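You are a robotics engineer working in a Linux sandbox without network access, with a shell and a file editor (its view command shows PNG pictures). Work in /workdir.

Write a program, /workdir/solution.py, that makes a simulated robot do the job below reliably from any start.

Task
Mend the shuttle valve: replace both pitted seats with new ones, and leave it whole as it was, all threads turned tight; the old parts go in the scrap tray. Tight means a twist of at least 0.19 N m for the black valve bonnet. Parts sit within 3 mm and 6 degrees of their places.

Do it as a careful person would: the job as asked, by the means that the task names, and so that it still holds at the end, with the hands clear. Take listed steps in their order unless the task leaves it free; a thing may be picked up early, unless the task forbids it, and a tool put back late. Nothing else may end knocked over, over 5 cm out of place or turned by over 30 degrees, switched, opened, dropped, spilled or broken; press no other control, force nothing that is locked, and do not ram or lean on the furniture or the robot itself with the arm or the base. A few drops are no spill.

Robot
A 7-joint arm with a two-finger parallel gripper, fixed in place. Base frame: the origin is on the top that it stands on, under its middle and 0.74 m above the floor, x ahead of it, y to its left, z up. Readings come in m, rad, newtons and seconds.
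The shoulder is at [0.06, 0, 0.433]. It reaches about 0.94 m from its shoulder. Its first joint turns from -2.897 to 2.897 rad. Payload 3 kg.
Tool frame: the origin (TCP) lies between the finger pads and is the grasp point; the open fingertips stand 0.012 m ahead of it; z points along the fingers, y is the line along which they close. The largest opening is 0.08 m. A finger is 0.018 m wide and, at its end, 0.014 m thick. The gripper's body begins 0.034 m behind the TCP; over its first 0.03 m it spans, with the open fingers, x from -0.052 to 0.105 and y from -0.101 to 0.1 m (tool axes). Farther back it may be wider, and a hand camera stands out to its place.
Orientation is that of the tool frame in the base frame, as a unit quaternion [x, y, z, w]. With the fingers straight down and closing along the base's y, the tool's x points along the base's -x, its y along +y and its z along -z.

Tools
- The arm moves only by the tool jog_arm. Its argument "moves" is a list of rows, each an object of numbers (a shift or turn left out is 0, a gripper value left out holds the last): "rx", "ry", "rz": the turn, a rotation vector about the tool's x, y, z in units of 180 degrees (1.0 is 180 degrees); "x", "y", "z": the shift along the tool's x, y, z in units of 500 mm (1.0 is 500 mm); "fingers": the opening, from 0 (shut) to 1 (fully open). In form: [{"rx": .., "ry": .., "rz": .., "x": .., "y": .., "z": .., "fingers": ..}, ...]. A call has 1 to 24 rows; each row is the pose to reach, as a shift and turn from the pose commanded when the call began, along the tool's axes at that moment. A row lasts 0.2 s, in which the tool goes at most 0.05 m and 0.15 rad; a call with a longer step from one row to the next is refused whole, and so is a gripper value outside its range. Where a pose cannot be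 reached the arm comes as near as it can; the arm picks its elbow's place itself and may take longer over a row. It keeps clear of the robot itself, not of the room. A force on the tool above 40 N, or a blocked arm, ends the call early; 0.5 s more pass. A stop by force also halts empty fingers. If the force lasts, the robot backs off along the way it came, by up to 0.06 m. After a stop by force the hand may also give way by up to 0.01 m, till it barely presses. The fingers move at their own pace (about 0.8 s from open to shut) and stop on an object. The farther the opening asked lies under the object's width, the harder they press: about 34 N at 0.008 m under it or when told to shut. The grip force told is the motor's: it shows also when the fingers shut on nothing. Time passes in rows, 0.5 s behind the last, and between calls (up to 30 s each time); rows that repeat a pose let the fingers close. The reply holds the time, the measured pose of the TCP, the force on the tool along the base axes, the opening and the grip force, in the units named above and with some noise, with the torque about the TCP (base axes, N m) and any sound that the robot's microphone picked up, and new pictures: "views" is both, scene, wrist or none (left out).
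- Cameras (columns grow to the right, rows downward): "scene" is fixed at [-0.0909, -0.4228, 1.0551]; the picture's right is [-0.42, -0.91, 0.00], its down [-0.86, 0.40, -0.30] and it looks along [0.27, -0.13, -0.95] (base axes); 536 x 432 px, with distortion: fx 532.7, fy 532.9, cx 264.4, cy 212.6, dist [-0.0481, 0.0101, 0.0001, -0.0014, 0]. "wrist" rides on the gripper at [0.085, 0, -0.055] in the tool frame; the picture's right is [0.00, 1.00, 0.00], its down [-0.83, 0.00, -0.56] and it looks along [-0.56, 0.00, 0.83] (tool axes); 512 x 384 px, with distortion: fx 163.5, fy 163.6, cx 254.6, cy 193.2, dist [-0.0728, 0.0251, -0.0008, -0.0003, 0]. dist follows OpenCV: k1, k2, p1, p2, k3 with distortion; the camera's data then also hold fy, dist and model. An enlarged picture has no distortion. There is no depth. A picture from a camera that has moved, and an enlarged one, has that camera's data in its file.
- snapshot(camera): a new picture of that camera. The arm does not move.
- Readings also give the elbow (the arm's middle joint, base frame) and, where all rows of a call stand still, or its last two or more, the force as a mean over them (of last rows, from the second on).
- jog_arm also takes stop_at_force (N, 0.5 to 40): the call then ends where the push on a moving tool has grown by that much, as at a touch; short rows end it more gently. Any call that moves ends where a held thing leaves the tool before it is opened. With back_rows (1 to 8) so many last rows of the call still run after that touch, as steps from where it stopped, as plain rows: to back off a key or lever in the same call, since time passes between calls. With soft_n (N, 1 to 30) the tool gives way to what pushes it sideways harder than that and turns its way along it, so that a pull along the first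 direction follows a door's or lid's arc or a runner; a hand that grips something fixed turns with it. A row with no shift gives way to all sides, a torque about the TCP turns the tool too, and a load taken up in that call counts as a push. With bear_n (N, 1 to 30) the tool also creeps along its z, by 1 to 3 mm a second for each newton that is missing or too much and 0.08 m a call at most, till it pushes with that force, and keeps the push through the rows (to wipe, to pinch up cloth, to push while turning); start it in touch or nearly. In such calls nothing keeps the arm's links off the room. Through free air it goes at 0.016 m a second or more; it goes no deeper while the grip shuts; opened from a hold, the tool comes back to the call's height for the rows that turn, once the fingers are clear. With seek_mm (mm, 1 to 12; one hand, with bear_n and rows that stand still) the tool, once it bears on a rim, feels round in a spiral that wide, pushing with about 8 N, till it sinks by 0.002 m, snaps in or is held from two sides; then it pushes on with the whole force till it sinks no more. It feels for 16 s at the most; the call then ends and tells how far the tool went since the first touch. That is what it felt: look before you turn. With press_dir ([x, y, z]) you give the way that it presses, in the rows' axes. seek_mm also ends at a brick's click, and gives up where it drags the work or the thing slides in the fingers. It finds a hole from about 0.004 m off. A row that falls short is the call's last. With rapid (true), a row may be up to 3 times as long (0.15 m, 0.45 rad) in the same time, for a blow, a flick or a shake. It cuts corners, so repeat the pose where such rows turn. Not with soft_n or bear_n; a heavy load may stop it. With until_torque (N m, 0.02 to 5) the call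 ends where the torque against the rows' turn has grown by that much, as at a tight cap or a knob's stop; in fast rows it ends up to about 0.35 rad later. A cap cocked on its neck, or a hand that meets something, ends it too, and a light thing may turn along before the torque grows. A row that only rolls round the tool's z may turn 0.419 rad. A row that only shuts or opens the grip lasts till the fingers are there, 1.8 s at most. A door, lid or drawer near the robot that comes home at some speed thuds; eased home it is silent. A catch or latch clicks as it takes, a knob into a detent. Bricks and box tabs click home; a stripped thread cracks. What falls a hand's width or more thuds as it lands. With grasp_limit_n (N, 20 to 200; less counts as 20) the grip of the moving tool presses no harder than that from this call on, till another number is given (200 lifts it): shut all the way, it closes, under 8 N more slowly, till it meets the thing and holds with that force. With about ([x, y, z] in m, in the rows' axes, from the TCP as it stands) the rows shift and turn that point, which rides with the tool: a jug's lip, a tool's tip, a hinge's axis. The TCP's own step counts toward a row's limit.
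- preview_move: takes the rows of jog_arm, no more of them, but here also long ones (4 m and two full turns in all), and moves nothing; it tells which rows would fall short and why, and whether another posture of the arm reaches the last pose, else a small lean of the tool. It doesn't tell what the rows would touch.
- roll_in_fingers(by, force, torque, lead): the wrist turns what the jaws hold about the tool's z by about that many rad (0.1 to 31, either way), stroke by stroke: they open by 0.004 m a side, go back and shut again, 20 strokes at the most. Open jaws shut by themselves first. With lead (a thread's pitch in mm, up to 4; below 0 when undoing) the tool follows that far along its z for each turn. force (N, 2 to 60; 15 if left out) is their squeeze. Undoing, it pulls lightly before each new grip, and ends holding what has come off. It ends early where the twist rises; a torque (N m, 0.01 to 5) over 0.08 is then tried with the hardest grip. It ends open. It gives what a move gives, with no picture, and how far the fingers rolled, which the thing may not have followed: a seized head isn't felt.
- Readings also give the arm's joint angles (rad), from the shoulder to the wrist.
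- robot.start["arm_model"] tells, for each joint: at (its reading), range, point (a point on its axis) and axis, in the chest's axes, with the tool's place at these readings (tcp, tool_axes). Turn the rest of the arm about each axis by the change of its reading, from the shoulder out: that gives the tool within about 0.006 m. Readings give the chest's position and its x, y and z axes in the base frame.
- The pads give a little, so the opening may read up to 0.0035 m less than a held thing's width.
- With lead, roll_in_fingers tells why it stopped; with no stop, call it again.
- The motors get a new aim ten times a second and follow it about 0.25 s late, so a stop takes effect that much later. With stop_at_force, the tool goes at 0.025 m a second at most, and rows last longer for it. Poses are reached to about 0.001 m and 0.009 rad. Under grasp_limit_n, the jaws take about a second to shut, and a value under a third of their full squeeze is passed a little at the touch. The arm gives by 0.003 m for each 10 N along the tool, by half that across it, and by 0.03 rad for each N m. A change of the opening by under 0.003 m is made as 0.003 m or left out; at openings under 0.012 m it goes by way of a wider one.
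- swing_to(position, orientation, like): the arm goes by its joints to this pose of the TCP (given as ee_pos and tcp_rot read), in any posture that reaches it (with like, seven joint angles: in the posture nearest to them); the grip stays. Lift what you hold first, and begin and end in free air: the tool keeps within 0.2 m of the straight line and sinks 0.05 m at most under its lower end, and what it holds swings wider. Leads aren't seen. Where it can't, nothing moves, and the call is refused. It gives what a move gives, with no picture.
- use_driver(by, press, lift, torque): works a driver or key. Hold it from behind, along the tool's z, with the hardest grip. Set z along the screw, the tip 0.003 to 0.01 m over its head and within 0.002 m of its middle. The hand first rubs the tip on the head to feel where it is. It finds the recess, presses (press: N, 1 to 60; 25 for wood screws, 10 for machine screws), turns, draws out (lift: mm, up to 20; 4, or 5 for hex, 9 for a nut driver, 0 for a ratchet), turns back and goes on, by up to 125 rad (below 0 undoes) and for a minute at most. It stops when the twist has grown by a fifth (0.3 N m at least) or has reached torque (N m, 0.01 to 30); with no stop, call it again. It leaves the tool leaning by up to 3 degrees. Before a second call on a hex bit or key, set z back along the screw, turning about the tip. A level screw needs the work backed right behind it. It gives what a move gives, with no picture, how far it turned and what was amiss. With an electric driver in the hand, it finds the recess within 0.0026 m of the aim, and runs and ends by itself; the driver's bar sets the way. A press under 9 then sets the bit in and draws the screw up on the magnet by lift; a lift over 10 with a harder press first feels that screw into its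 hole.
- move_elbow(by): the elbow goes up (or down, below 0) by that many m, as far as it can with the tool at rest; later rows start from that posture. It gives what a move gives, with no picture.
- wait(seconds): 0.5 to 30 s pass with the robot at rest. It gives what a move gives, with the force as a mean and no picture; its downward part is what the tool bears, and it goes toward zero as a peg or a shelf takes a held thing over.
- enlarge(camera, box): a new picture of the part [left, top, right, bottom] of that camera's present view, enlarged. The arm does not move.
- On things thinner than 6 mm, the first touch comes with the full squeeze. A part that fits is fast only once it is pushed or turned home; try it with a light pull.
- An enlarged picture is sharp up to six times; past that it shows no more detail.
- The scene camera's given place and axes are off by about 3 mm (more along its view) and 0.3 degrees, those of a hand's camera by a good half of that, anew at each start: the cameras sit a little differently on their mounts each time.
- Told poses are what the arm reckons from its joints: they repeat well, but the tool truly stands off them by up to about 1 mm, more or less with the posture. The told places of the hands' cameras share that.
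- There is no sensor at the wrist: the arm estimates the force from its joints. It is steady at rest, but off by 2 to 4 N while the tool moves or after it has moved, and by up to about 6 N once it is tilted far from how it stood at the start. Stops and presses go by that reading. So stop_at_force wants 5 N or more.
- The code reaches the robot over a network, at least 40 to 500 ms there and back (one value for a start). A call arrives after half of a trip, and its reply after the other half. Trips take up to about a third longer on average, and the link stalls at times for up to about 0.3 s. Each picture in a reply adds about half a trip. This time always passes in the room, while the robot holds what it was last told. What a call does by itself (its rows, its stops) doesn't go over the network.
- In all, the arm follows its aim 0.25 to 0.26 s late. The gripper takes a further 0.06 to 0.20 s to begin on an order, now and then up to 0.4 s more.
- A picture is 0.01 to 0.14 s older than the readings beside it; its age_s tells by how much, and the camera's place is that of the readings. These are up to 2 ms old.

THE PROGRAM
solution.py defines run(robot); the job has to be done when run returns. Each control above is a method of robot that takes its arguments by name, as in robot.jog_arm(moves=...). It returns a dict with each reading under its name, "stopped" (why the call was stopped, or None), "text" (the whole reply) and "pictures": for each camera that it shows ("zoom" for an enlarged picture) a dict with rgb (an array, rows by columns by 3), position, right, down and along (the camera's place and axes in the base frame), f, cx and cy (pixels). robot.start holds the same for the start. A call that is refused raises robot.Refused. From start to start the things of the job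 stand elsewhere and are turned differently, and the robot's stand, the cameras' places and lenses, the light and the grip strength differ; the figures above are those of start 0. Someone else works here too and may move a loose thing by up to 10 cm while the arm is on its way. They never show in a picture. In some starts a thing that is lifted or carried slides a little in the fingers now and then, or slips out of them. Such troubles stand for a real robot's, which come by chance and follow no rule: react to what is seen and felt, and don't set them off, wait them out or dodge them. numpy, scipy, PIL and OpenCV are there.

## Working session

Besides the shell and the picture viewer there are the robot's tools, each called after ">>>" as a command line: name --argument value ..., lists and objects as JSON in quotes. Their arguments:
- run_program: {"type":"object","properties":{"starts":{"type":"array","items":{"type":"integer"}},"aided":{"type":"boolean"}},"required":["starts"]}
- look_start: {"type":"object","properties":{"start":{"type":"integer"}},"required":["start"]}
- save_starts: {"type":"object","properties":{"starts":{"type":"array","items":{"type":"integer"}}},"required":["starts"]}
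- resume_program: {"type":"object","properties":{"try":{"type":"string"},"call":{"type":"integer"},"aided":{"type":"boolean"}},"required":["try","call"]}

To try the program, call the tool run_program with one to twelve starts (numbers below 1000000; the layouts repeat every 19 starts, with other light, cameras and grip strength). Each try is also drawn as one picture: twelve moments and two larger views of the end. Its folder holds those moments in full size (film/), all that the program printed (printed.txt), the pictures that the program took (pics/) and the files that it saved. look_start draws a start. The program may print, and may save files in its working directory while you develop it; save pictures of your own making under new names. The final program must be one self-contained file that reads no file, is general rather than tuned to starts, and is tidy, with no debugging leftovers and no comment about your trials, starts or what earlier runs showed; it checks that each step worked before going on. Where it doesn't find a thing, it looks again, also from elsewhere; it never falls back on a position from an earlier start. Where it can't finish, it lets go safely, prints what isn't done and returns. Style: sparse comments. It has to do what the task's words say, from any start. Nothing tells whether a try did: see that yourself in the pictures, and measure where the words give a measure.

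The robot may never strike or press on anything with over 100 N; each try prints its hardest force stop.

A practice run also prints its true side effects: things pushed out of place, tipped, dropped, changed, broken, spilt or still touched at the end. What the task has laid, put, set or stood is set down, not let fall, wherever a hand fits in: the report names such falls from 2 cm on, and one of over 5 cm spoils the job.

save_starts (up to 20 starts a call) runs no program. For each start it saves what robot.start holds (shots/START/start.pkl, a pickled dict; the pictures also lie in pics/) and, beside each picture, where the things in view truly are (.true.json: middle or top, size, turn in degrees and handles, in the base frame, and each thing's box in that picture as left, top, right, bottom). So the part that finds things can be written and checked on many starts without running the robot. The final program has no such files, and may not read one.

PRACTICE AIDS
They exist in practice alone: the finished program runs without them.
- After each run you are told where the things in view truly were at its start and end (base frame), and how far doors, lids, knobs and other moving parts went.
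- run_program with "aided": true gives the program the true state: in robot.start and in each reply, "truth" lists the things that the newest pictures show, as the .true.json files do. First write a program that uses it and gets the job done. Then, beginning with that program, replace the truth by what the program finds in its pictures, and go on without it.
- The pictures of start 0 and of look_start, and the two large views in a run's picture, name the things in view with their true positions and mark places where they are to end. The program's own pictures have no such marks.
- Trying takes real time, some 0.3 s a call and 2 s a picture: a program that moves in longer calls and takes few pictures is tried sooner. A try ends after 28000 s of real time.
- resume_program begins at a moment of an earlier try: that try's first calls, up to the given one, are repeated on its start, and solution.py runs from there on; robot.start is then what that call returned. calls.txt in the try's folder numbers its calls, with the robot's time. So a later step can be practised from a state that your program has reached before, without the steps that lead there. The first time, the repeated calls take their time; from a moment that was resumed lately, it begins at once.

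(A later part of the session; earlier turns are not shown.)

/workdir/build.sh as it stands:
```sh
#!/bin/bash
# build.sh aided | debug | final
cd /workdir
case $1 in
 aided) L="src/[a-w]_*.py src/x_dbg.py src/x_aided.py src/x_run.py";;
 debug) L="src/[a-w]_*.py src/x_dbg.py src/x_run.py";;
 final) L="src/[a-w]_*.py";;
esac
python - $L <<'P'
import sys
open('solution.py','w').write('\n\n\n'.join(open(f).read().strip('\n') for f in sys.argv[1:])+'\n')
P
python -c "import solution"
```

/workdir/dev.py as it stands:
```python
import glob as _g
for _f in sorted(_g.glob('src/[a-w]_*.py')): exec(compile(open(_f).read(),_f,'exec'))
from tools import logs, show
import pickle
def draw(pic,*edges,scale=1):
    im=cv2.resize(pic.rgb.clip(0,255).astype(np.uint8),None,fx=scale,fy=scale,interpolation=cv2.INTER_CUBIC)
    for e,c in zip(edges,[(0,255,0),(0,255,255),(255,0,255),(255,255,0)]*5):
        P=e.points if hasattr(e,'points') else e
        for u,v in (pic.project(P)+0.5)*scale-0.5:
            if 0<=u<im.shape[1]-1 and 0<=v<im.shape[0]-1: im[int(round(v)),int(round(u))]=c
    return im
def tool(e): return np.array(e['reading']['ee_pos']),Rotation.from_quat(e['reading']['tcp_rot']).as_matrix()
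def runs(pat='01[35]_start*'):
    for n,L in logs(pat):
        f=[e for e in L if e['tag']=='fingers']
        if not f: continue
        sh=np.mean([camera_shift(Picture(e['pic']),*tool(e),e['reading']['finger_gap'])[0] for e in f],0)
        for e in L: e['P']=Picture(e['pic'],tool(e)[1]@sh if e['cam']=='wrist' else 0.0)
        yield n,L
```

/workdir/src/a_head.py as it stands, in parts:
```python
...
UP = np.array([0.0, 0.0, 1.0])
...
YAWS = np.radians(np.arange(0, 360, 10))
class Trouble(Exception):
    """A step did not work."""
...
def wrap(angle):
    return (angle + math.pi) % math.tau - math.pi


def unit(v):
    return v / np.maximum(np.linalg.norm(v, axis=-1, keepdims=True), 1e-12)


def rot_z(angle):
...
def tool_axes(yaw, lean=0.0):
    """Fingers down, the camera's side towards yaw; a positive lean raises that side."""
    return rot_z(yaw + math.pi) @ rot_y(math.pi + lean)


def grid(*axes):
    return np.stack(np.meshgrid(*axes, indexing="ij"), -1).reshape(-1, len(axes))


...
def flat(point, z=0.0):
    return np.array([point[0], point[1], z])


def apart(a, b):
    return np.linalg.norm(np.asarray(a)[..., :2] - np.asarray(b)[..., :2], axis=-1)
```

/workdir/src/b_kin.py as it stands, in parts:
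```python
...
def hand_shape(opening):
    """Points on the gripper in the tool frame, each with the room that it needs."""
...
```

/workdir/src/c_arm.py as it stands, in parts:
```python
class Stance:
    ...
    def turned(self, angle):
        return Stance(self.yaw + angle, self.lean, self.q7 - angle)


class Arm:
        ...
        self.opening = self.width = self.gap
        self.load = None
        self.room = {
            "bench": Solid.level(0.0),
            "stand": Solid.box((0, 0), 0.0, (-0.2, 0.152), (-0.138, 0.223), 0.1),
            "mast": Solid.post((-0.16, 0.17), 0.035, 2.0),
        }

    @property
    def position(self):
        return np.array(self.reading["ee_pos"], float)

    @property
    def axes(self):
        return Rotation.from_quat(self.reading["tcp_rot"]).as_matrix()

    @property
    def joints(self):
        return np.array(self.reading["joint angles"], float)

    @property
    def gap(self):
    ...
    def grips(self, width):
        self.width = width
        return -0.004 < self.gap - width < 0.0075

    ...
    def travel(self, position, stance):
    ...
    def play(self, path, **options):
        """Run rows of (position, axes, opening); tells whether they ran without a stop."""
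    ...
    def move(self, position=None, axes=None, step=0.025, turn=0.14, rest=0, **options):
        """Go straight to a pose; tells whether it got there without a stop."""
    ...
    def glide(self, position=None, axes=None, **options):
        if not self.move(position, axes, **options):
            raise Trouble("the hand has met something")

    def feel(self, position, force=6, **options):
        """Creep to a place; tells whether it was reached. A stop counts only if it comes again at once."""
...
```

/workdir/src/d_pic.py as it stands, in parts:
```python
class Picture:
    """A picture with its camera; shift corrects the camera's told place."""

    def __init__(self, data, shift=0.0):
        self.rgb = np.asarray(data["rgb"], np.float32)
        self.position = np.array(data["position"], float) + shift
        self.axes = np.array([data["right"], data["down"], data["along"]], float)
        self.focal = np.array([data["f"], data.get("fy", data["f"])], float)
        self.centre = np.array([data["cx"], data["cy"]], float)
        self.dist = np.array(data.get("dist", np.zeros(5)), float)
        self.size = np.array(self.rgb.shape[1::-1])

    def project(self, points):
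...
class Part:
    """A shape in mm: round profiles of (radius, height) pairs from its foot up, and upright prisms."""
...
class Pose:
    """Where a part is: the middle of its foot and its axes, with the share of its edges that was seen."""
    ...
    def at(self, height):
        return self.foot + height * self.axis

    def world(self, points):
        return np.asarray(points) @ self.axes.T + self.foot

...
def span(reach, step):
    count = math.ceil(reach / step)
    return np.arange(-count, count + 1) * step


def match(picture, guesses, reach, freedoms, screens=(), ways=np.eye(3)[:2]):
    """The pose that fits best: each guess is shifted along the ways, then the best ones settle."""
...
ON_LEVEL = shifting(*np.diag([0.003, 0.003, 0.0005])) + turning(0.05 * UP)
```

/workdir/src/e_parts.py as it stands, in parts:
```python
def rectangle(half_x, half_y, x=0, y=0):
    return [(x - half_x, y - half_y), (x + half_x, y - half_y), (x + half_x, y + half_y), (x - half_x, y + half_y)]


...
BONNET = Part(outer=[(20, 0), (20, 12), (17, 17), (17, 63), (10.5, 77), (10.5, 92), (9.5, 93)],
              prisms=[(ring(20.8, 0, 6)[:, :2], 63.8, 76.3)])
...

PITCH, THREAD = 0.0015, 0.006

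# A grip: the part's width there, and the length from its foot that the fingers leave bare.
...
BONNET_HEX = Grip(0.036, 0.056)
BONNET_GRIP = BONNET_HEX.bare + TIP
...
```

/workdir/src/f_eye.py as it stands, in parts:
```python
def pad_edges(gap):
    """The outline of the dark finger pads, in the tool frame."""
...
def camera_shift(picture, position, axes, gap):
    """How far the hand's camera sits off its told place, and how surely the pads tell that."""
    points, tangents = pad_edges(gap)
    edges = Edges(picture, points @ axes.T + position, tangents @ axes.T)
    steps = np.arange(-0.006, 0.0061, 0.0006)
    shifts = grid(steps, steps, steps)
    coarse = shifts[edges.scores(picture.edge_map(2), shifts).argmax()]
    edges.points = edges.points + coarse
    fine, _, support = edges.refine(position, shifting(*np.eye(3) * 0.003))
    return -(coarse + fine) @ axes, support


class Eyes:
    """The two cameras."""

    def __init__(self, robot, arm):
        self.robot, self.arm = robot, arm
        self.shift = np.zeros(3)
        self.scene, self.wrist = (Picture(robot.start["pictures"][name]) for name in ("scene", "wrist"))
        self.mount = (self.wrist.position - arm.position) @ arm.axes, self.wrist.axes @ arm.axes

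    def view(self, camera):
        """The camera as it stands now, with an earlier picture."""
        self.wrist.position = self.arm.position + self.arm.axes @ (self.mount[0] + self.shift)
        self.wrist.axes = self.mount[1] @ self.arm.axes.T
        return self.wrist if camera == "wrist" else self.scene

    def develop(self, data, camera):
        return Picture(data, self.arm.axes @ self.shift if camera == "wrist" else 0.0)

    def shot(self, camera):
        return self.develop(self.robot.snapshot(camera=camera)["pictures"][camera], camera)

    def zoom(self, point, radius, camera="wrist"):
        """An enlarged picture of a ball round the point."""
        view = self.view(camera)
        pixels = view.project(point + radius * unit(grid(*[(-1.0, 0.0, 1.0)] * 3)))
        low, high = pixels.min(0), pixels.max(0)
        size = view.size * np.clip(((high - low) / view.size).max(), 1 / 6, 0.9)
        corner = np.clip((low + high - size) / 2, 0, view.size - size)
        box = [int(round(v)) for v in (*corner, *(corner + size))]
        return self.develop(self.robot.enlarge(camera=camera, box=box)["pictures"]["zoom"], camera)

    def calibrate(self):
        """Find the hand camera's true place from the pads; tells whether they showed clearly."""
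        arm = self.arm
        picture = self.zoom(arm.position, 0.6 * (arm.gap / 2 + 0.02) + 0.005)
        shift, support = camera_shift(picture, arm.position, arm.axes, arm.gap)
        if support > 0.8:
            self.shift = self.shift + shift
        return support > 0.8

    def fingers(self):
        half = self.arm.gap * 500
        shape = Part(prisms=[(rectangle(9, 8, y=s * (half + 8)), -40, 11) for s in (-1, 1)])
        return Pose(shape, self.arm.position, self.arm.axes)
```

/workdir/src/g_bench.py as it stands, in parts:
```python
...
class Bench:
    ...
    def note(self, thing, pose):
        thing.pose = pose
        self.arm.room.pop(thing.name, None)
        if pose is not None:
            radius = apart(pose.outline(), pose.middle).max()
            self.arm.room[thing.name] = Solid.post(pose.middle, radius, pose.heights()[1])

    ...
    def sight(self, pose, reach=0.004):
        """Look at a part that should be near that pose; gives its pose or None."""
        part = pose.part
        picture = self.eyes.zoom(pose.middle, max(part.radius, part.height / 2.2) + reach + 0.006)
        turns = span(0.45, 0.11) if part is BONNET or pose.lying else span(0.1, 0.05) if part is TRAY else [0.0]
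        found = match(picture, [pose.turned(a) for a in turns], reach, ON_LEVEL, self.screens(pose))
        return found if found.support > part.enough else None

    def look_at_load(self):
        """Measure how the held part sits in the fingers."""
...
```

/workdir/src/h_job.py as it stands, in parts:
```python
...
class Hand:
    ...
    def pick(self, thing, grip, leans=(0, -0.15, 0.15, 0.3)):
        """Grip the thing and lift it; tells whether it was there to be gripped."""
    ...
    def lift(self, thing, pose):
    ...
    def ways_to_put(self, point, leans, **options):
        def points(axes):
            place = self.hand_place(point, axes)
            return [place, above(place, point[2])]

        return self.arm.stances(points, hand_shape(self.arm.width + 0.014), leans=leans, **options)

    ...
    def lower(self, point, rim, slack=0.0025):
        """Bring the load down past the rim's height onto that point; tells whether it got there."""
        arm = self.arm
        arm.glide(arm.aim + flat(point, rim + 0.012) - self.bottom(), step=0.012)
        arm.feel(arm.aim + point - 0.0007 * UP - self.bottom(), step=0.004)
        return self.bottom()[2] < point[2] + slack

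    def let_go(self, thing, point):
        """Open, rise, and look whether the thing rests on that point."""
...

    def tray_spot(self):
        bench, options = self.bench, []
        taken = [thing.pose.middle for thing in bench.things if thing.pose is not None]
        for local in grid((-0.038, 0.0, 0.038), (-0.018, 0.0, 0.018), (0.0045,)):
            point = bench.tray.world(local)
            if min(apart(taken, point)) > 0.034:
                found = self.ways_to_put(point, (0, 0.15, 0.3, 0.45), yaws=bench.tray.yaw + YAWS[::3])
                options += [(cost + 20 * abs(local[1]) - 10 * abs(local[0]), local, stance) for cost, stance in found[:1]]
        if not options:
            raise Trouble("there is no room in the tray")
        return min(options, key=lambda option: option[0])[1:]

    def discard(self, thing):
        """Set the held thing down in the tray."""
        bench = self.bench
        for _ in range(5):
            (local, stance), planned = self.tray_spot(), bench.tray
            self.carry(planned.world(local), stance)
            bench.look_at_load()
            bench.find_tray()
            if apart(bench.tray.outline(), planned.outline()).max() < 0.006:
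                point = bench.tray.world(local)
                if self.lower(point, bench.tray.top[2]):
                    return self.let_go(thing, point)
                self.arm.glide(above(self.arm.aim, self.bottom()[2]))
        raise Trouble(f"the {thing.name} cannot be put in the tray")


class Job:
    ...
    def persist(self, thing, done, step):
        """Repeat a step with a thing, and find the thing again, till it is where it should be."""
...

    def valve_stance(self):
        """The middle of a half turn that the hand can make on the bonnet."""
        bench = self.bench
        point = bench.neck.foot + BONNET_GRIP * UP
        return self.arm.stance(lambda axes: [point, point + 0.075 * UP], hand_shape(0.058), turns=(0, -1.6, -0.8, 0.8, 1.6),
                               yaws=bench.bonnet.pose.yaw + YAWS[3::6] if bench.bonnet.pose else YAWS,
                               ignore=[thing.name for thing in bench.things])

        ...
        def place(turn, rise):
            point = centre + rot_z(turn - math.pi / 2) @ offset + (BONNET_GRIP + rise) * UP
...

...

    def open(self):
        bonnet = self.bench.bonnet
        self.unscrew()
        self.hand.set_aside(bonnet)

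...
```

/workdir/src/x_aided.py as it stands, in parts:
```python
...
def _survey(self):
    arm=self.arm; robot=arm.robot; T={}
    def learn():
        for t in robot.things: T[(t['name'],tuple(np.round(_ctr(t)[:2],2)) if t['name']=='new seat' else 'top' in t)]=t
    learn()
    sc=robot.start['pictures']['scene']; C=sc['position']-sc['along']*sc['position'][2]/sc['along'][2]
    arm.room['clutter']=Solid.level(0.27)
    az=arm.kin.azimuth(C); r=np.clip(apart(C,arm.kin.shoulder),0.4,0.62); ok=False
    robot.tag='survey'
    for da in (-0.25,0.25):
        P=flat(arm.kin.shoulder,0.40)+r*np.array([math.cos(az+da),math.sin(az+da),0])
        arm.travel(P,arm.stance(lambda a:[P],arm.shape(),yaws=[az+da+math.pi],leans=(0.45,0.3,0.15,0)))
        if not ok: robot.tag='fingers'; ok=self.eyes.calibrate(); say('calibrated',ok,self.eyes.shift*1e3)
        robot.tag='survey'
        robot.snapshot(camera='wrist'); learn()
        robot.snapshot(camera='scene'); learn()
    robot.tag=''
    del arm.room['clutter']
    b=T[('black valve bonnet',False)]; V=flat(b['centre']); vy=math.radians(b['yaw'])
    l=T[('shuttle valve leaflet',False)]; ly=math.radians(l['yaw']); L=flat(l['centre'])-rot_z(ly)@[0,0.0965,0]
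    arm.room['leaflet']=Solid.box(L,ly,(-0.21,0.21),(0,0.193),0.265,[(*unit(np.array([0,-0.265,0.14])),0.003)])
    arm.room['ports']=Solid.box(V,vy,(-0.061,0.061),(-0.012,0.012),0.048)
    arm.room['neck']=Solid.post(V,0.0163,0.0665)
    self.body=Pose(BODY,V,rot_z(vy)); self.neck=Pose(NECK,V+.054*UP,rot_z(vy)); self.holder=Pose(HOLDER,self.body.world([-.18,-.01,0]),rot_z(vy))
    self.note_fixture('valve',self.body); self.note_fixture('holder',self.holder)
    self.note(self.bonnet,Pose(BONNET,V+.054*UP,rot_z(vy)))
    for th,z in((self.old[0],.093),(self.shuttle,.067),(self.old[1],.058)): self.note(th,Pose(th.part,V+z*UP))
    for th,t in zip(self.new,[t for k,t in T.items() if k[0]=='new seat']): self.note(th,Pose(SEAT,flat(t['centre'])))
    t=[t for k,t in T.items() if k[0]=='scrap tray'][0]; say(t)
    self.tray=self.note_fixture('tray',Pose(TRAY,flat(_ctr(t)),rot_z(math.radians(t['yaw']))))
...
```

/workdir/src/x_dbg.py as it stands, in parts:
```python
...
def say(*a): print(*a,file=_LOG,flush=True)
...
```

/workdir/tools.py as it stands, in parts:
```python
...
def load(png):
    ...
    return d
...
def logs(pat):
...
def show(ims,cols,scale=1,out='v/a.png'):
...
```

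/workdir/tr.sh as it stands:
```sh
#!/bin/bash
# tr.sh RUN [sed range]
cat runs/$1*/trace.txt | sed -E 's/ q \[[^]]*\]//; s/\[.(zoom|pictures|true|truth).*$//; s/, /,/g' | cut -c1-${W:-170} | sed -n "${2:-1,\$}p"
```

```bash
cd /workdir && cat runs/017_start0/printed.txt; ./tr.sh 017_start0 | tail -n 28; echo; ./tr.sh 017_start1 | tail -n 48 | W=120 cut -c1-130; grep -h calibrated runs/017*/trace.txt
```

```text
!! cover the bonnet does not go on t 446.1 # 255
FAILED the bonnet does not go on
  #232 jog_a t 408.2 [0.1438,-0.6889,0.1804] F [0.3,-3.0,-0.7] Mz -0.08 g 0.0382  
== cover
== pick bonnet 
  #233 jog_a t 409.7 [0.1438,-0.6895,0.1794] F [0.3,-3.0,-0.4] Mz 0.02 g 0.0563  
  #234 swing t 412.6 [0.1997,-0.3817,0.1785] F [1.7,-3.2,-0.4] Mz -0.17 g 0.0563  
  #235 wait t 413.9 [0.1998,-0.382,0.1784] F [1.8,-3.2,-0.4] Mz -0.16 g 0.0563  
     match BONNET sup 0.68 foot [200.5,-380.5,-0.4] d [0.3,1.3,-0.1] tilt 0.0 yaw -149.7
  #237 jog_a t 416.5 [0.2008,-0.3812,0.1221] F [0.4,-2.5,1.2] Mz -0.09 g 0.0563  
     match BONNET sup 0.64 foot [200.3,-380.2,-0.7] d [-0.2,0.4,-0.3] tilt 0.0 yaw -149.7
  #239 jog_a t 418.5 [0.2004,-0.3803,0.1127] F [0.7,-3.6,0.1] Mz -0.03 g 0.0563  
  #240 jog_a t 421.2 [0.2,-0.38,0.0669] F [1.2,-3.6,2.1] Mz 0.09 g 0.0563  
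  #241 jog_a t 422.6 [0.2001,-0.3798,0.067] F [1.3,-2.8,2.0] Mz 0.07 g 0.0359  
  #242 jog_a t 424.1 [0.2003,-0.3796,0.0821] F [2.1,-2.5,-4.4] Mz -0.19 g 0.0359  
  #243 jog_a t 426.6 [0.2,-0.3801,0.1781] F [0.8,-3.3,-5.8] Mz -0.09 g 0.0359  
  #244 swing t 427.8 [0.1996,-0.3799,0.1997] F [0.5,-2.7,-3.0] Mz -0.05 g 0.0359  
  #245 swing t 430.0 [0.1929,-0.5518,0.209] F [1.4,-2.4,-3.6] Mz -0.06 g 0.0359  
  #246 swing t 432.1 [0.1452,-0.6904,0.2075] F [0.5,-2.0,-3.6] Mz 0.0 g 0.0359  
  #247 wait t 433.5 [0.1453,-0.6902,0.2078] F [0.6,-1.9,-3.6] Mz -0.01 g 0.0359  
     match BONNET sup 0.40 foot [147.1,-688.5,138.7] d [1.5,1.2,-1.4] tilt 0.2 yaw -70.1
     match NECK sup 0.60 foot [144.5,-693.4,54.1] d [-0.5,-3.4,0.1] tilt 0.0 yaw -90.0
== lower  
  #250 jog_a t 436.2 [0.1439,-0.6937,0.1943] F [1.3,-3.4,-2.2] Mz -0.02 g 0.0359  
  #251 jog_a t 440.6 [0.144,-0.694,0.133] F [1.6,-2.9,-1.9] Mz 0.04 g 0.0359 stopped in row 17: the force on the tool changed by as much  
  #252 wait t 442.0 [0.144,-0.694,0.133] F [1.6,-2.9,-2.5] Mz 0.03 g 0.0359  
  #253 jog_a t 443.0 [0.144,-0.6936,0.1363] F [1.6,-3.3,-4.1] Mz -0.09 g 0.0359  
  #254 jog_a t 444.8 [0.1443,-0.6932,0.1321] F [-0.3,-2.1,-1.4] Mz -0.02 g 0.0359 stopped in row 5: the force on the tool changed by as much a 
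  #255 wait t 446.1 [0.1442,-0.6933,0.1323] F [-0.1,-3.0,-2.4] Mz -0.02 g 0.0359  
!! cover the bonnet does not go on

  #208 swing t 351.2 [0.2549,0.6899,0.2074] F [-0.6,-1.1,-3.5] Mz 0.14 g 0.0359  
  #209 wait t 352.4 [0.2548,0.6897,0.2078] F [-0.7,-0.6,-3.5] Mz 0.06 g 0.0359  
     match BONNET sup 0.28 foot [252.4,686.6,143.5] d [-2.2,-2.8,4.4] tilt 5.5 yaw 39.8
     match NECK sup 0.68 foot [255.3,688.9,54.1] d [0.3,-1.1,0.1] tilt 0.0 yaw 90.0
== lower  
  #212 jog_a t 354.5 [0.2555,0.6894,0.196] F [0.1,-0.2,-4.8] Mz 0.1 g 0.0359  
  #213 jog_a t 359.2 [0.2556,0.6904,0.1284] F [-0.1,1.3,-3.8] Mz 0.16 g 0.0359 stopped in row 18: the force on the tool changed by
  #214 wait t 360.4 [0.2556,0.6903,0.1284] F [-0.1,4.2,-4.9] Mz 0.16 g 0.0359  
  #215 jog_a t 361.4 [0.2558,0.69,0.1319] F [-2.3,2.5,-6.4] Mz 0.03 g 0.0359  
  #216 jog_a t 362.5 [0.2558,0.6899,0.1288] F [-1.3,1.3,-4.4] Mz 0.13 g 0.0359  
== let_go bonnet 
  #217 jog_a t 363.6 [0.2558,0.69,0.1288] F [-0.8,0.1,-1.1] Mz 0.1 g 0.0499  
  #218 jog_a t 365.4 [0.2562,0.6889,0.1879] F [-0.1,-0.7,-0.1] Mz 0.02 g 0.0499  
     match BONNET sup 0.64 foot [255.4,688.3,60.0] d [0.1,-0.7,-0.0] tilt 0.0 yaw 40.0
  #220 jog_a t 367.6 [0.256,0.6892,0.2182] F [-1.1,-0.2,-0.3] Mz -0.13 g 0.0499  
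== tighten
  #221 jog_a t 368.7 [0.2559,0.6895,0.2183] F [-0.9,-0.3,-0.1] Mz -0.11 g 0.0558  
  #222 swing t 373.9 [0.2552,0.6884,0.1934] F [0.1,-1.2,-1.8] Mz 0.3 g 0.0558  
  #223 wait t 375.1 [0.2553,0.6884,0.1935] F [0.1,-1.2,-1.7] Mz 0.3 g 0.0558  
     match BONNET sup 0.63 foot [255.3,689.2,59.9] d [-0.1,0.9,-0.0] tilt 0.0 yaw 39.9
  #225 swing t 381.3 [0.2553,0.6898,0.193] F [-0.3,-1.1,-1.0] Mz -0.02 g 0.0558  
  #226 wait t 382.6 [0.2552,0.6897,0.193] F [-0.2,-1.1,-1.0] Mz -0.01 g 0.0558  
     match BONNET sup 0.64 foot [255.0,688.1,59.9] d [-0.3,-1.1,0.0] tilt 0.0 yaw 39.9
  #228 jog_a t 384.8 [0.2548,0.6884,0.1532] F [-1.7,0.2,-1.2] Mz 0.06 g 0.0558  
  #229 jog_a t 386.5 [0.2553,0.6884,0.1283] F [-0.6,-1.6,-0.7] Mz 0.13 g 0.0558  
  #230 jog_a t 388.2 [0.255,0.6887,0.1285] F [-1.3,-1.7,2.0] Mz 0.09 g 0.0359  
  #231 jog_a t 393.6 [0.2557,0.6904,0.1278] F [1.1,5.1,-0.1] Mz -0.11 g 0.0359  
  #232 jog_a t 398.6 [0.2538,0.689,0.1276] F [-3.2,-0.3,0.6] Mz 0.01 g 0.0359  
  #233 jog_a t 404.3 [0.2559,0.6908,0.1271] F [-1.0,4.2,-0.6] Mz 0.03 g 0.0359  
  #234 jog_a t 409.5 [0.2536,0.6888,0.1261] F [-3.7,0.2,-0.5] Mz 0.14 g 0.0359  
  #235 jog_a t 414.8 [0.2562,0.691,0.1257] F [1.7,7.1,-1.1] Mz 0.07 g 0.0359  
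  #236 jog_a t 419.9 [0.2543,0.6889,0.1259] F [-3.0,0.6,-0.7] Mz 0.22 g 0.0359  
  #237 jog_a t 425.2 [0.256,0.6908,0.125] F [0.3,6.0,-1.3] Mz 0.15 g 0.0359  
  #238 jog_a t 430.2 [0.2539,0.6888,0.1245] F [-3.8,-0.3,-2.0] Mz -0.02 g 0.0359  
  #239 jog_a t 436.5 [0.2565,0.691,0.1239] F [2.3,7.7,-1.0] Mz 0.02 g 0.0359  
  #240 jog_a t 441.6 [0.2539,0.6891,0.1239] F [-2.3,1.8,0.0] Mz 0.03 g 0.0359  
  #241 jog_a t 447.3 [0.256,0.6908,0.123] F [1.0,5.0,-0.6] Mz 0.07 g 0.0359  
  #242 jog_a t 452.3 [0.2543,0.6891,0.1234] F [-1.0,3.4,-0.2] Mz -0.11 g 0.0359  
  #243 jog_a t 454.7 [0.2541,0.6902,0.1231] F [-0.4,1.5,-0.4] Mz 0.3 g 0.0359 stopped in row 7: the torque grew by the amount aske
  #244 jog_a t 456.6 [0.2541,0.6902,0.1231] F [-0.2,0.8,-0.2] Mz 0.24 g 0.0359  
tight? [0.02,-0.07,0.24] 0.0359
  #245 jog_a t 458.6 [0.2541,0.6902,0.1231] F [0.4,0.2,-1.0] Mz 0.19 g 0.0359  
tight? [0.06,0.0,0.19] 0.0359
  #246 jog_a t 460.5 [0.2541,0.6903,0.1231] F [1.2,-0.3,-1.2] Mz 0.15 g 0.0359  
tight? [0.07,0.19,0.15] 0.0359
  #247 jog_a t 461.7 [0.2542,0.6902,0.123] F [1.2,-0.3,-1.5] Mz 0.12 g 0.0577  
  #248 jog_a t 463.0 [0.2543,0.6896,0.193] F [-1.1,-1.2,-1.4] Mz -0.09 g 0.0577  
     match BONNET sup 0.56 foot [254.0,689.1,54.2] d [-1.0,-0.9,0.2] tilt 0.0 yaw -16.4
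calibrated True [ 1.89464744 -0.93116073  2.58382828]
calibrated True [-0.40405437  1.08997294 -1.89331659]
calibrated True [-1.44823302  2.11764408 -3.30937941]
```

```bash
cd /workdir && cat > t1.py <<'E'
from dev import *
ims=[]
for pat in('015_start0','017_start0','017_start2'):
  for n,L in logs(pat):
    for e in L[::1 if 0 else 1]:
        if e['cam']!='wrist' or (e['tag']!='fingers' and e['n']%5): continue
        p,R=tool(e); pic=Picture(e['pic'])
        out=[n,e['n'],e['tag'],((pic.position-p)@R*1e3).round(1).tolist(),(pic.axes[0]@R).round(4).tolist(),e['reading']['finger_gap']]
        if e['tag']=='fingers':
            s,sup=camera_shift(pic,p,R,e['reading']['finger_gap']); out+=[(s*1e3).round(2).tolist(),round(sup,2)]
            P,T=pad_edges(e['reading']['finger_gap']); ims.append(draw(Picture(e['pic'],R@s),P@R.T+p))
        print(*out)
show(ims,2,1.3)
E
python t1.py
```

```text
015_start0 5 tile [83.6, -0.3, -54.9] [0.0012, 1.0, -0.0032] 0.0801
015_start0 30 fingers [84.7, 1.0, -54.4] [0.0, 1.0, -0.0009] 0.0801 [0.75, -1.92, 1.94] 0.99
015_start0 32 fingers [84.8, 1.0, -54.4] [-0.0001, 1.0, -0.0007] 0.0399 [0.43, -1.92, 2.09] 0.99
015_start0 45 seat [84.4, 0.6, -54.4] [-0.0003, 1.0, -0.0003] 0.0451
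017_start0 3 fingers [83.6, -0.0, -54.9] [0.0009, 1.0, -0.0004] 0.0801 [1.89, -0.93, 2.58] 0.99
017_start0 55  [85.5, -1.2, -54.2] [0.0007, 1.0, 0.0009] 0.0439
017_start0 90  [84.1, -0.2, -54.5] [0.0017, 1.0, -0.0006] 0.0088
017_start0 100  [83.9, 0.3, -54.8] [0.0015, 1.0, -0.001] 0.024
017_start0 105  [83.9, -0.1, -54.5] [0.0003, 1.0, -0.0004] 0.0439
017_start0 130  [84.5, -0.8, -54.4] [0.0014, 1.0, 0.0014] 0.0439
017_start0 140  [84.9, -1.0, -54.4] [0.0004, 1.0, -0.0009] 0.0226
017_start0 175  [84.8, -1.1, -54.3] [0.0003, 1.0, 0.0004] 0.0224
017_start0 225  [83.8, -0.2, -54.1] [0.0016, 1.0001, -0.0003] 0.0231
017_start2 3 fingers [85.4, -0.7, -54.1] [-0.0009, 1.0, 0.0001] 0.08 [-1.45, 2.12, -3.31] 0.99
017_start2 60  [86.0, 0.6, -54.2] [0.0015, 1.0, -0.0006] 0.0438
017_start2 85  [84.4, 0.8, -54.5] [0.0004, 1.0001, 0.0008] 0.03
017_start2 95  [85.9, -0.5, -54.7] [-0.0009, 0.9999, 0.0007] 0.0088
```

View /workdir/v/a.png

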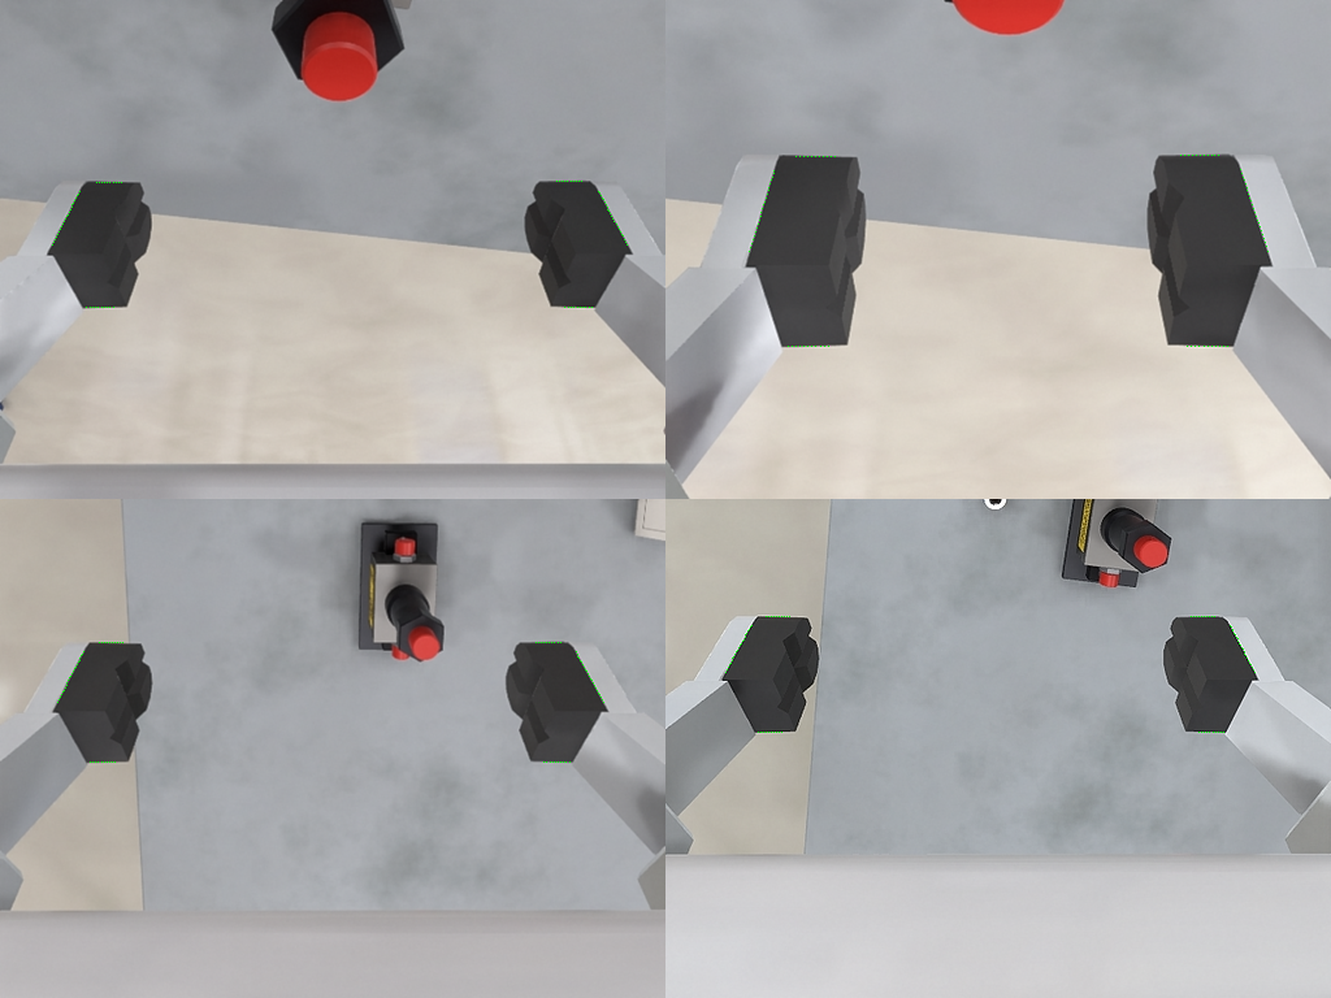

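```bash
cd /workdir && python - <<'E'
s=open('dev.py').read()
a=s.index('def runs(')
s=s[:a]+'''def runs(pat='01[35]_start*'):
    for n,L in logs(pat):
        f=[e for e in L if e['tag']=='fingers']
        if not f: continue
        m=[]
        for e in f:
            p,R=tool(e); pic=Picture(e['pic']); s,sup=camera_shift(pic,p,R,e['reading']['finger_gap'])
            if sup>.8: m.append((pic.position-p)@R+s)
        for e in L:
            e['P']=Picture(e['pic'])
            if e['cam']=='wrist': p,R=tool(e); e['P'].position=p+R@np.mean(m,0)
        yield n,L
'''
open('dev.py','w').write(s)
E
cat > t1.py <<'E'
from dev import *
for n,L in runs():
    b=[t for e in L for t in e['truth'] or [] if 'bonnet' in t['name']][0]; V=flat(b['centre']); vy=math.radians(b['yaw']); out=[]
    for e in [e for e in L if e['tag']=='cap']:
        ps=match(e['P'],[Pose(BONNET,V+.054*UP,rot_z(vy))],.006,ON_LEVEL); out.append(((ps.foot-V-.054*UP)*1e3).round(1).tolist())
    print(n,*out)
E
python t1.py
```

```text
013_start16 [0.2, -0.3, 0.3] [0.7, -0.2, 0.1] [0.4, -0.3, 0.1]
013_start6 [1.3, 0.0, 0.2] [1.1, -0.0, -0.1] [1.2, -0.3, 0.1]
015_start0 [0.7, -0.6, 0.1] [0.4, -0.9, 0.2] [0.1, -0.4, 0.2]
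015_start1 [0.2, 0.1, 0.0] [0.4, 0.1, 0.0] [0.1, 0.0, 0.1]
015_start2 [0.3, -0.5, -0.1] [0.4, -0.2, -0.2] [0.2, -1.0, 0.2]
015_start3 [-1.4, -0.7, -0.4] [-1.1, -0.2, -0.0] [-1.0, -0.3, 0.2]
015_start4 [0.3, 0.4, -0.1] [0.6, 0.3, 0.1] [-0.1, 0.7, 0.2]
015_start5 [-0.0, 0.1, 0.0] [-0.4, 0.0, -0.0] [-0.1, -0.3, -0.0]
015_start7 [0.1, -0.0, 0.1] [-0.2, -0.4, -0.3] [-0.3, -0.1, -0.1]
015_start8 [-0.0, -0.0, -0.2] [-0.2, 0.1, -0.2] [0.1, -0.0, 0.2]
```

```bash
cd /workdir
python - <<'E'
s=open('src/f_eye.py').read()
a=s.index('class Eyes')
s=s[:a]+'''class Eyes:
    """The two cameras; the hand's camera is placed from the tool, on which it rides."""

    def __init__(self, robot, arm):
        self.robot, self.arm = robot, arm
        self.scene, self.wrist = (Picture(robot.start["pictures"][name]) for name in ("scene", "wrist"))
        self.mount, self.mount_axes = (self.wrist.position - arm.position) @ arm.axes, self.wrist.axes @ arm.axes

    def placed(self, picture, camera):
        if camera == "wrist":
            picture.position = self.arm.position + self.arm.axes @ self.mount
        return picture

    def view(self, camera):
        """The camera as it stands now, with an earlier picture."""
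        self.wrist.axes = self.mount_axes @ self.arm.axes.T
        return self.placed(self.wrist if camera == "wrist" else self.scene, camera)

    def shot(self, camera):
        return self.placed(Picture(self.robot.snapshot(camera=camera)["pictures"][camera]), camera)

    def zoom(self, point, radius, camera="wrist"):
        """An enlarged picture of a ball round the point."""
        view = self.view(camera)
        pixels = view.project(point + radius * unit(grid(*[(-1.0, 0.0, 1.0)] * 3)))
        low, high = pixels.min(0), pixels.max(0)
        size = view.size * np.clip(((high - low) / view.size).max(), 1 / 6, 0.9)
        corner = np.clip((low + high - size) / 2, 0, view.size - size)
        box = [int(round(v)) for v in (*corner, *(corner + size))]
        return self.placed(Picture(self.robot.enlarge(camera=camera, box=box)["pictures"]["zoom"]), camera)

    def calibrate(self):
        """Find the hand camera's true place from the pads; tells whether they showed clearly."""
        arm = self.arm
        picture = self.zoom(arm.position, 0.3 * arm.gap + 0.017)
        shift, support = camera_shift(picture, arm.position, arm.axes, arm.gap)
        if support > 0.8:
            self.mount = self.mount + shift
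        return support > 0.8

    def fingers(self):
        half = self.arm.gap * 500
        shape = Part(prisms=[(rectangle(9, 8, y=s * (half + 8)), -40, 11) for s in (-1, 1)])
        return Pose(shape, self.arm.position, self.arm.axes)
'''
s=s.replace("np.arange(-0.006, 0.0061, 0.0006)","span(0.007, 0.0007)")
open('src/f_eye.py','w').write(s)
s=open('src/d_pic.py').read()
s=s.replace('''    """A picture with its camera; shift corrects the camera's told place."""

    def __init__(self, data, shift=0.0):''','''    """A picture with its camera."""

    def __init__(self, data):''').replace('np.array(data["position"], float) + shift','np.array(data["position"], float)')
open('src/d_pic.py','w').write(s)
s=open('src/x_aided.py').read()
s=s.replace("self.eyes.shift*1e3","self.eyes.mount*1e3")
open('src/x_aided.py','w').write(s)

s=open('src/h_job.py').read()
a=s.index('    def tray_spot'); b=s.index('    def discard')
s=s[:a]+'''    def tray_spot(self):
        """The handiest free point of the tray's floor, in the tray's frame, and the stance for it."""
        tray, options = self.bench.tray, []
        taken = [thing.pose.middle for thing in self.bench.things if thing.pose is not None]
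        for local in sorted(grid((-0.03, 0.03, -0.048, 0.048, 0.0), (0.0, -0.027, 0.027), (0.0045,)), key=lambda p: abs(p[1])):
            if min(apart(taken, tray.world(local))) > 0.029:
                found = self.ways_to_put(tray.world(local), (0, 0.15, 0.3, 0.45), yaws=tray.yaw + YAWS[::3])
                options += [(cost + 40 * abs(local[1]), local, stance) for cost, stance in found[:1]]
            if options and options[-1][0] < 1.5:
                break
        if not options:
            raise Trouble("there is no room in the tray")
        return min(options, key=lambda option: option[0])[1:]

'''+s[b:]
a=s.index('    def valve_stance'); b=s.index('    def open(self)')
s=s[:a]+'''    def valve_stance(self, yaws=YAWS):
        """The middle of a half turn that the hand can make on the bonnet."""
        bench = self.bench
        point = bench.neck.foot + BONNET_GRIP * UP
        return self.arm.stance(lambda axes: [point, point + 0.08 * UP], hand_shape(0.056), yaws=yaws,
                               turns=(0, -1.8, -0.9, 0.9, 1.8), ignore=[thing.name for thing in bench.things])

    def reach_bonnet(self, side):
        """Lower the open fingers round the bonnet's flats, at that end of the half turn."""
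        arm, bench = self.arm, self.bench
        pose = bench.bonnet.pose
        stance = self.valve_stance(pose.yaw + YAWS[3::6]).turned(side * math.pi / 2)
        arm.fingers(0.056)
        arm.travel(pose.top + 0.06 * UP, stance)
        for reach in (0.012, 0.004):
            pose = bench.sight(pose, reach)
            if pose is None:
                raise Trouble("the bonnet is not seen on the valve")
            arm.glide(pose.top + 0.025 * UP, stance.turned(math.remainder(pose.yaw - stance.yaw, math.pi / 3)).axes)
        bench.note(bench.bonnet, pose)
        if not arm.feel(pose.at(BONNET_GRIP)):
            raise Trouble("the fingers do not pass the bonnet")

    def turn_bonnet(self, angle, follow=True, **options):
        """Turn the gripped bonnet along its thread; tells whether that went without a stop."""
        arm = self.arm
        return arm.move(arm.aim + follow * angle / math.tau * PITCH * UP, rot_z(angle) @ arm.aim_axes, **options)

    def regrip(self, angle):
        arm = self.arm
        turns = np.r_[np.linspace(0, angle, 9), angle]
        path = [(arm.aim, rot_z(turn) @ arm.aim_axes, 0.054) for turn in turns]
        if not arm.play(path + [(*path[-1][:2], 0.0)]) or not arm.grips(BONNET_HEX.width):
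            raise Trouble("the fingers do not hold the bonnet")

    def unscrew(self):
        arm, bonnet = self.arm, self.bench.bonnet
        self.reach_bonnet(-1)
        arm.fingers(0.0)
        for count in range(STROKES + 6):
            if not arm.grips(BONNET_HEX.width) or not self.turn_bonnet(HALF_TURN, count < STROKES):
                raise Trouble("the bonnet does not turn")
            rest = arm.aim
            if count >= STROKES and arm.move(rest + 0.008 * UP, step=0.001, stop_at_force=10):
                self.hand.lift(bonnet, Pose(BONNET, arm.position - BONNET_GRIP * UP, rot_z(arm.yaw)))
                return
            if count >= STROKES:
                arm.glide(rest)
            self.regrip(-HALF_TURN)
        raise Trouble("the bonnet does not come off")

    def cover(self):
        arm, bench, hand = self.arm, self.bench, self.hand
        foot = bench.neck.foot + THREAD * UP

        def step():
            if not hand.pick(bench.bonnet, BONNET_HEX):
                return
            arm.travel(foot + (BONNET_GRIP + 0.08) * UP, self.valve_stance().turned(math.pi / 2))
            for _ in range(4):
                bench.look_at_load()
                aim = flat((bench.sight(bench.neck) or bench.neck).foot, foot[2])
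                if hand.lower(aim, bench.new[1].pose.top[2]):
                    hand.let_go(bench.bonnet, aim)
                    return
                arm.glide(flat(arm.aim, foot[2] + BONNET_GRIP + 0.08), step=0.012)
            raise Trouble("the bonnet does not go on")

        self.persist(bench.bonnet, lambda: np.linalg.norm(bench.bonnet.pose.foot - foot) < 0.005, step)

    def tighten(self):
        """Screw the bonnet down till its flats wedge the jaws apart, which takes well over the twist asked."""
        arm, bench = self.arm, self.bench
        self.reach_bonnet(1)
        arm.fingers(0.0, grasp_limit_n=22)
        flats, left, lowest = arm.gap, HALF_TURN, arm.aim[2] - THREAD
        for _ in range(3 * STROKES):
            start, centre = arm.yaw, arm.aim
            if not self.turn_bonnet(-left, arm.aim[2] > lowest + 1e-4, until_torque=0.5):
                arm.move(flat(centre, arm.aim[2]), tool_axes(arm.yaw - 0.13), turn=0.02)
            say("tight?", arm.reading["moment"], arm.gap)
            if arm.gap > flats + 0.0012:
                break
            left -= wrap(start - arm.yaw - 1) + 1
            if left < 0.15:
                self.regrip(HALF_TURN)
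                left += HALF_TURN
        else:
            raise Trouble("the bonnet does not get tight")
        yaw = arm.yaw
        arm.fingers(0.056, grasp_limit_n=200)
        arm.glide(arm.aim + 0.055 * UP)
        bench.note(bench.bonnet, bench.sight(Pose(BONNET, bench.neck.foot, rot_z(yaw))))

'''+s[b:]
open('src/h_job.py','w').write(s)
s=open('src/c_arm.py').read()
s=s.replace('''    @property
    def joints(self):''','''    @property
    def yaw(self):
        return math.atan2(*self.axes[1::-1, 0])

    @property
    def joints(self):''')
open('src/c_arm.py','w').write(s)
s=open('src/e_parts.py').read()
s=s.replace("PITCH, THREAD = 0.0015, 0.006\n","PITCH, THREAD, STROKES = 0.0015, 0.006, 8\nHALF_TURN = math.pi - 1e-4\n")
open('src/e_parts.py','w').write(s)
E
cat > layouts.py <<'E'
import glob,json,pickle,re,numpy as np
def truth(k):
    T={}
    for f in glob.glob(f'shots/{k}/pics/*.true.json'):
        for t in json.load(open(f))['things']: T[(t['name'],tuple(t.get('centre',t.get('top'))[:2]) if t['name']=='new seat' else 0)]=t
    for f in glob.glob(f'runs/*_start{k}/log.pkl'):
        try: L=pickle.load(open(f,'rb'))
        except Exception: continue
        if not isinstance(L,list): continue
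        for e in L[:12]:
            if isinstance(e,dict) and e.get('tag') in('survey','tile'):
                for t in e['truth'] or []: T[(t['name'],tuple(t.get('centre',t.get('top'))[:2]) if t['name']=='new seat' else 0)]=t
    return list(T.values())
if __name__=='__main__':
    A={k:truth(k) for k in range(19)}; pickle.dump(A,open('layouts.pkl','wb'))
    for k,T in A.items(): print(k,sorted(t['name'][:6] for t in T))
E
python layouts.py
```

```text
0 ['black ', 'new se', 'new se', 'red bo', 'scrap ', 'shuttl']
1 ['black ', 'new se', 'new se', 'red bo', 'scrap ', 'shuttl']
2 ['black ', 'new se', 'new se', 'red bo', 'scrap ', 'shuttl']
3 ['black ', 'new se', 'new se', 'red bo', 'scrap ', 'shuttl']
4 ['black ', 'new se', 'new se', 'red bo', 'scrap ', 'shuttl']
5 ['black ', 'new se', 'new se', 'red bo', 'scrap ', 'shuttl']
6 ['black ', 'new se', 'new se', 'red bo', 'scrap ', 'shuttl']
7 ['black ', 'new se', 'new se', 'red bo', 'scrap ', 'shuttl']
8 ['black ', 'new se', 'new se', 'red bo', 'scrap ', 'shuttl']
9 ['black ', 'new se', 'new se', 'red bo', 'scrap ']
10 ['black ', 'new se', 'new se', 'red bo', 'scrap ']
11 ['black ', 'new se', 'new se', 'red bo']
12 ['black ', 'new se', 'new se', 'red bo', 'scrap ']
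13 ['black ', 'new se', 'new se', 'red bo', 'scrap ', 'shuttl']
14 ['black ', 'new se', 'new se', 'red bo', 'scrap ', 'shuttl']
15 ['black ', 'new se', 'new se', 'red bo', 'scrap ']
16 ['black ', 'new se', 'new se', 'red bo', 'scrap ', 'shuttl']
17 ['black ', 'new se', 'new se', 'red bo', 'scrap ']
18 ['black ', 'new se', 'new se', 'red bo', 'scrap ']
```

```bash
cd /workdir && ./build.sh aided
```

```text
(no output)
```

>>> run_program --starts '[9,10,11,12]' --aided true

```text
start 9: the program ran to its end; ended at 189 s after 111 calls; force stops 0; side effects: sv worn0 is still touched; picture: runs/018_start9/film.png
truly, at the start (base frame, m): new seat middle [0.381, 0.327, 0.011], turned -176.0 degrees; new seat middle [0.682, 0.424, 0.011], turned -125.0 degrees; black valve bonnet middle [0.392, 0.117, 0.099], turned -135.0 degrees; red bonnet cap middle [0.392, 0.117, 0.139], turned -135.0 degrees; scrap tray top [0.825, 0.298, 0.004], turned -143.0 degrees
truly, at the end (base frame, m): new seat middle [0.381, 0.327, 0.011], turned -176.0 degrees; brass shuttle middle [0.513, 0.251, 0.025], turned -115.0 degrees; new seat middle [0.682, 0.424, 0.011], turned -125.0 degrees; black valve bonnet middle [0.32, 0.24, 0.044], turned 100.0 degrees; red bonnet cap middle [0.32, 0.24, 0.085], turned 100.0 degrees; pitted seat middle [0.392, 0.116, 0.134], turned -135.0 degrees; pitted seat middle [0.802, 0.28, 0.015], turned -88.0 degrees; scrap tray top [0.825, 0.298, 0.004], turned -143.0 degrees; shuttle valve leaflet middle [0.653, -0.063, 0.133], turned -132.0 degrees
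!! discard old lower seat there is no room in the tray t 188.7 # 111
FAILED there is no room in the tray

start 10: the program ran to its end; ended at 423 s after 242 calls; force stops 1, the hardest at 40 N; side effects: sv bonnet is still touched; picture: runs/018_start10/film.png
truly, at the start (base frame, m): new seat middle [0.269, -0.248, 0.011], turned 151.0 degrees; new seat middle [0.049, -0.535, 0.011], turned -91.0 degrees; black valve bonnet middle [0.145, -0.69, 0.099], turned -90.0 degrees; red bonnet cap middle [0.145, -0.69, 0.139], turned -90.0 degrees; scrap tray top [0.014, -0.369, 0.004], turned -48.0 degrees; scrap tray middle [0.014, -0.369, 0.014], turned -48.0 degrees
truly, at the end (base frame, m): black valve bonnet middle [0.145, -0.69, 0.103], turned 160.0 degrees; red bonnet cap middle [0.145, -0.69, 0.144], turned 160.0 degrees; pitted seat middle [0.034, -0.391, 0.015], turned -98.0 degrees; pitted seat middle [-0.007, -0.347, 0.015], turned -119.0 degrees; scrap tray top [0.014, -0.369, 0.004], turned -48.0 degrees; scrap tray middle [0.014, -0.369, 0.014], turned -48.0 degrees; shuttle valve leaflet middle [0.518, -0.519, 0.133], turned -106.0 degrees
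!! tighten the arm cannot follow t 423.0 # 242
FAILED the arm cannot follow

start 11: the program ran to its end; ended at 449 s after 287 calls; force stops 0; side effects: sv bonnet is still touched; picture: runs/018_start11/film.png
truly, at the start (base frame, m): new seat middle [0.221, 0.702, 0.011], turned -95.0 degrees; new seat middle [0.252, 0.52, 0.011], turned -175.0 degrees; black valve bonnet middle [0.145, 0.31, 0.099], turned -90.0 degrees; red bonnet cap middle [0.145, 0.31, 0.139], turned -90.0 degrees
truly, at the end (base frame, m): black valve bonnet middle [0.145, 0.31, 0.101], turned -16.0 degrees; red bonnet cap middle [0.145, 0.31, 0.142], turned -16.0 degrees; scrap tray middle [0.014, 0.585, 0.014], turned 177.0 degrees; shuttle valve leaflet middle [0.406, 0.563, 0.133], turned -94.0 degrees
search shuttle
  wrist [([0.135, 0.49, 0.025], 0)]
!! tighten the arm cannot follow t 448.7 # 285
FAILED the arm cannot follow

start 12: the program ran to its end; ended at 162 s after 61 calls; force stops 0; side effects: sv worn1 is still touched; picture: runs/018_start12/film.png
truly, at the start (base frame, m): new seat middle [0.087, -0.573, 0.011], turned 55.0 degrees; new seat middle [0.19, -0.36, 0.011], turned -102.0 degrees; black valve bonnet middle [0.145, -0.69, 0.099], turned -90.0 degrees; red bonnet cap middle [0.145, -0.69, 0.139], turned -90.0 degrees; scrap tray top [0.273, -0.154, 0.004], turned -74.0 degrees
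truly, at the end (base frame, m): new seat middle [0.087, -0.573, 0.011], turned 55.0 degrees; brass shuttle middle [0.145, -0.69, 0.087], turned -90.0 degrees; new seat middle [0.19, -0.36, 0.011], turned -102.0 degrees; black valve bonnet middle [0.059, -0.36, 0.044], turned 60.0 degrees; red bonnet cap middle [0.059, -0.36, 0.085], turned 60.0 degrees; pitted seat middle [0.145, -0.69, 0.069], turned -90.0 degrees; pitted seat middle [0.145, -0.689, 0.169], turned -90.0 degrees; scrap tray top [0.273, -0.154, 0.004], turned -74.0 degrees; shuttle valve leaflet middle [0.403, -0.585, 0.133], turned -69.0 degrees
!! discard old upper seat there is no clear way for the arm t 161.9 # 61
FAILED there is no clear way for the arm
```

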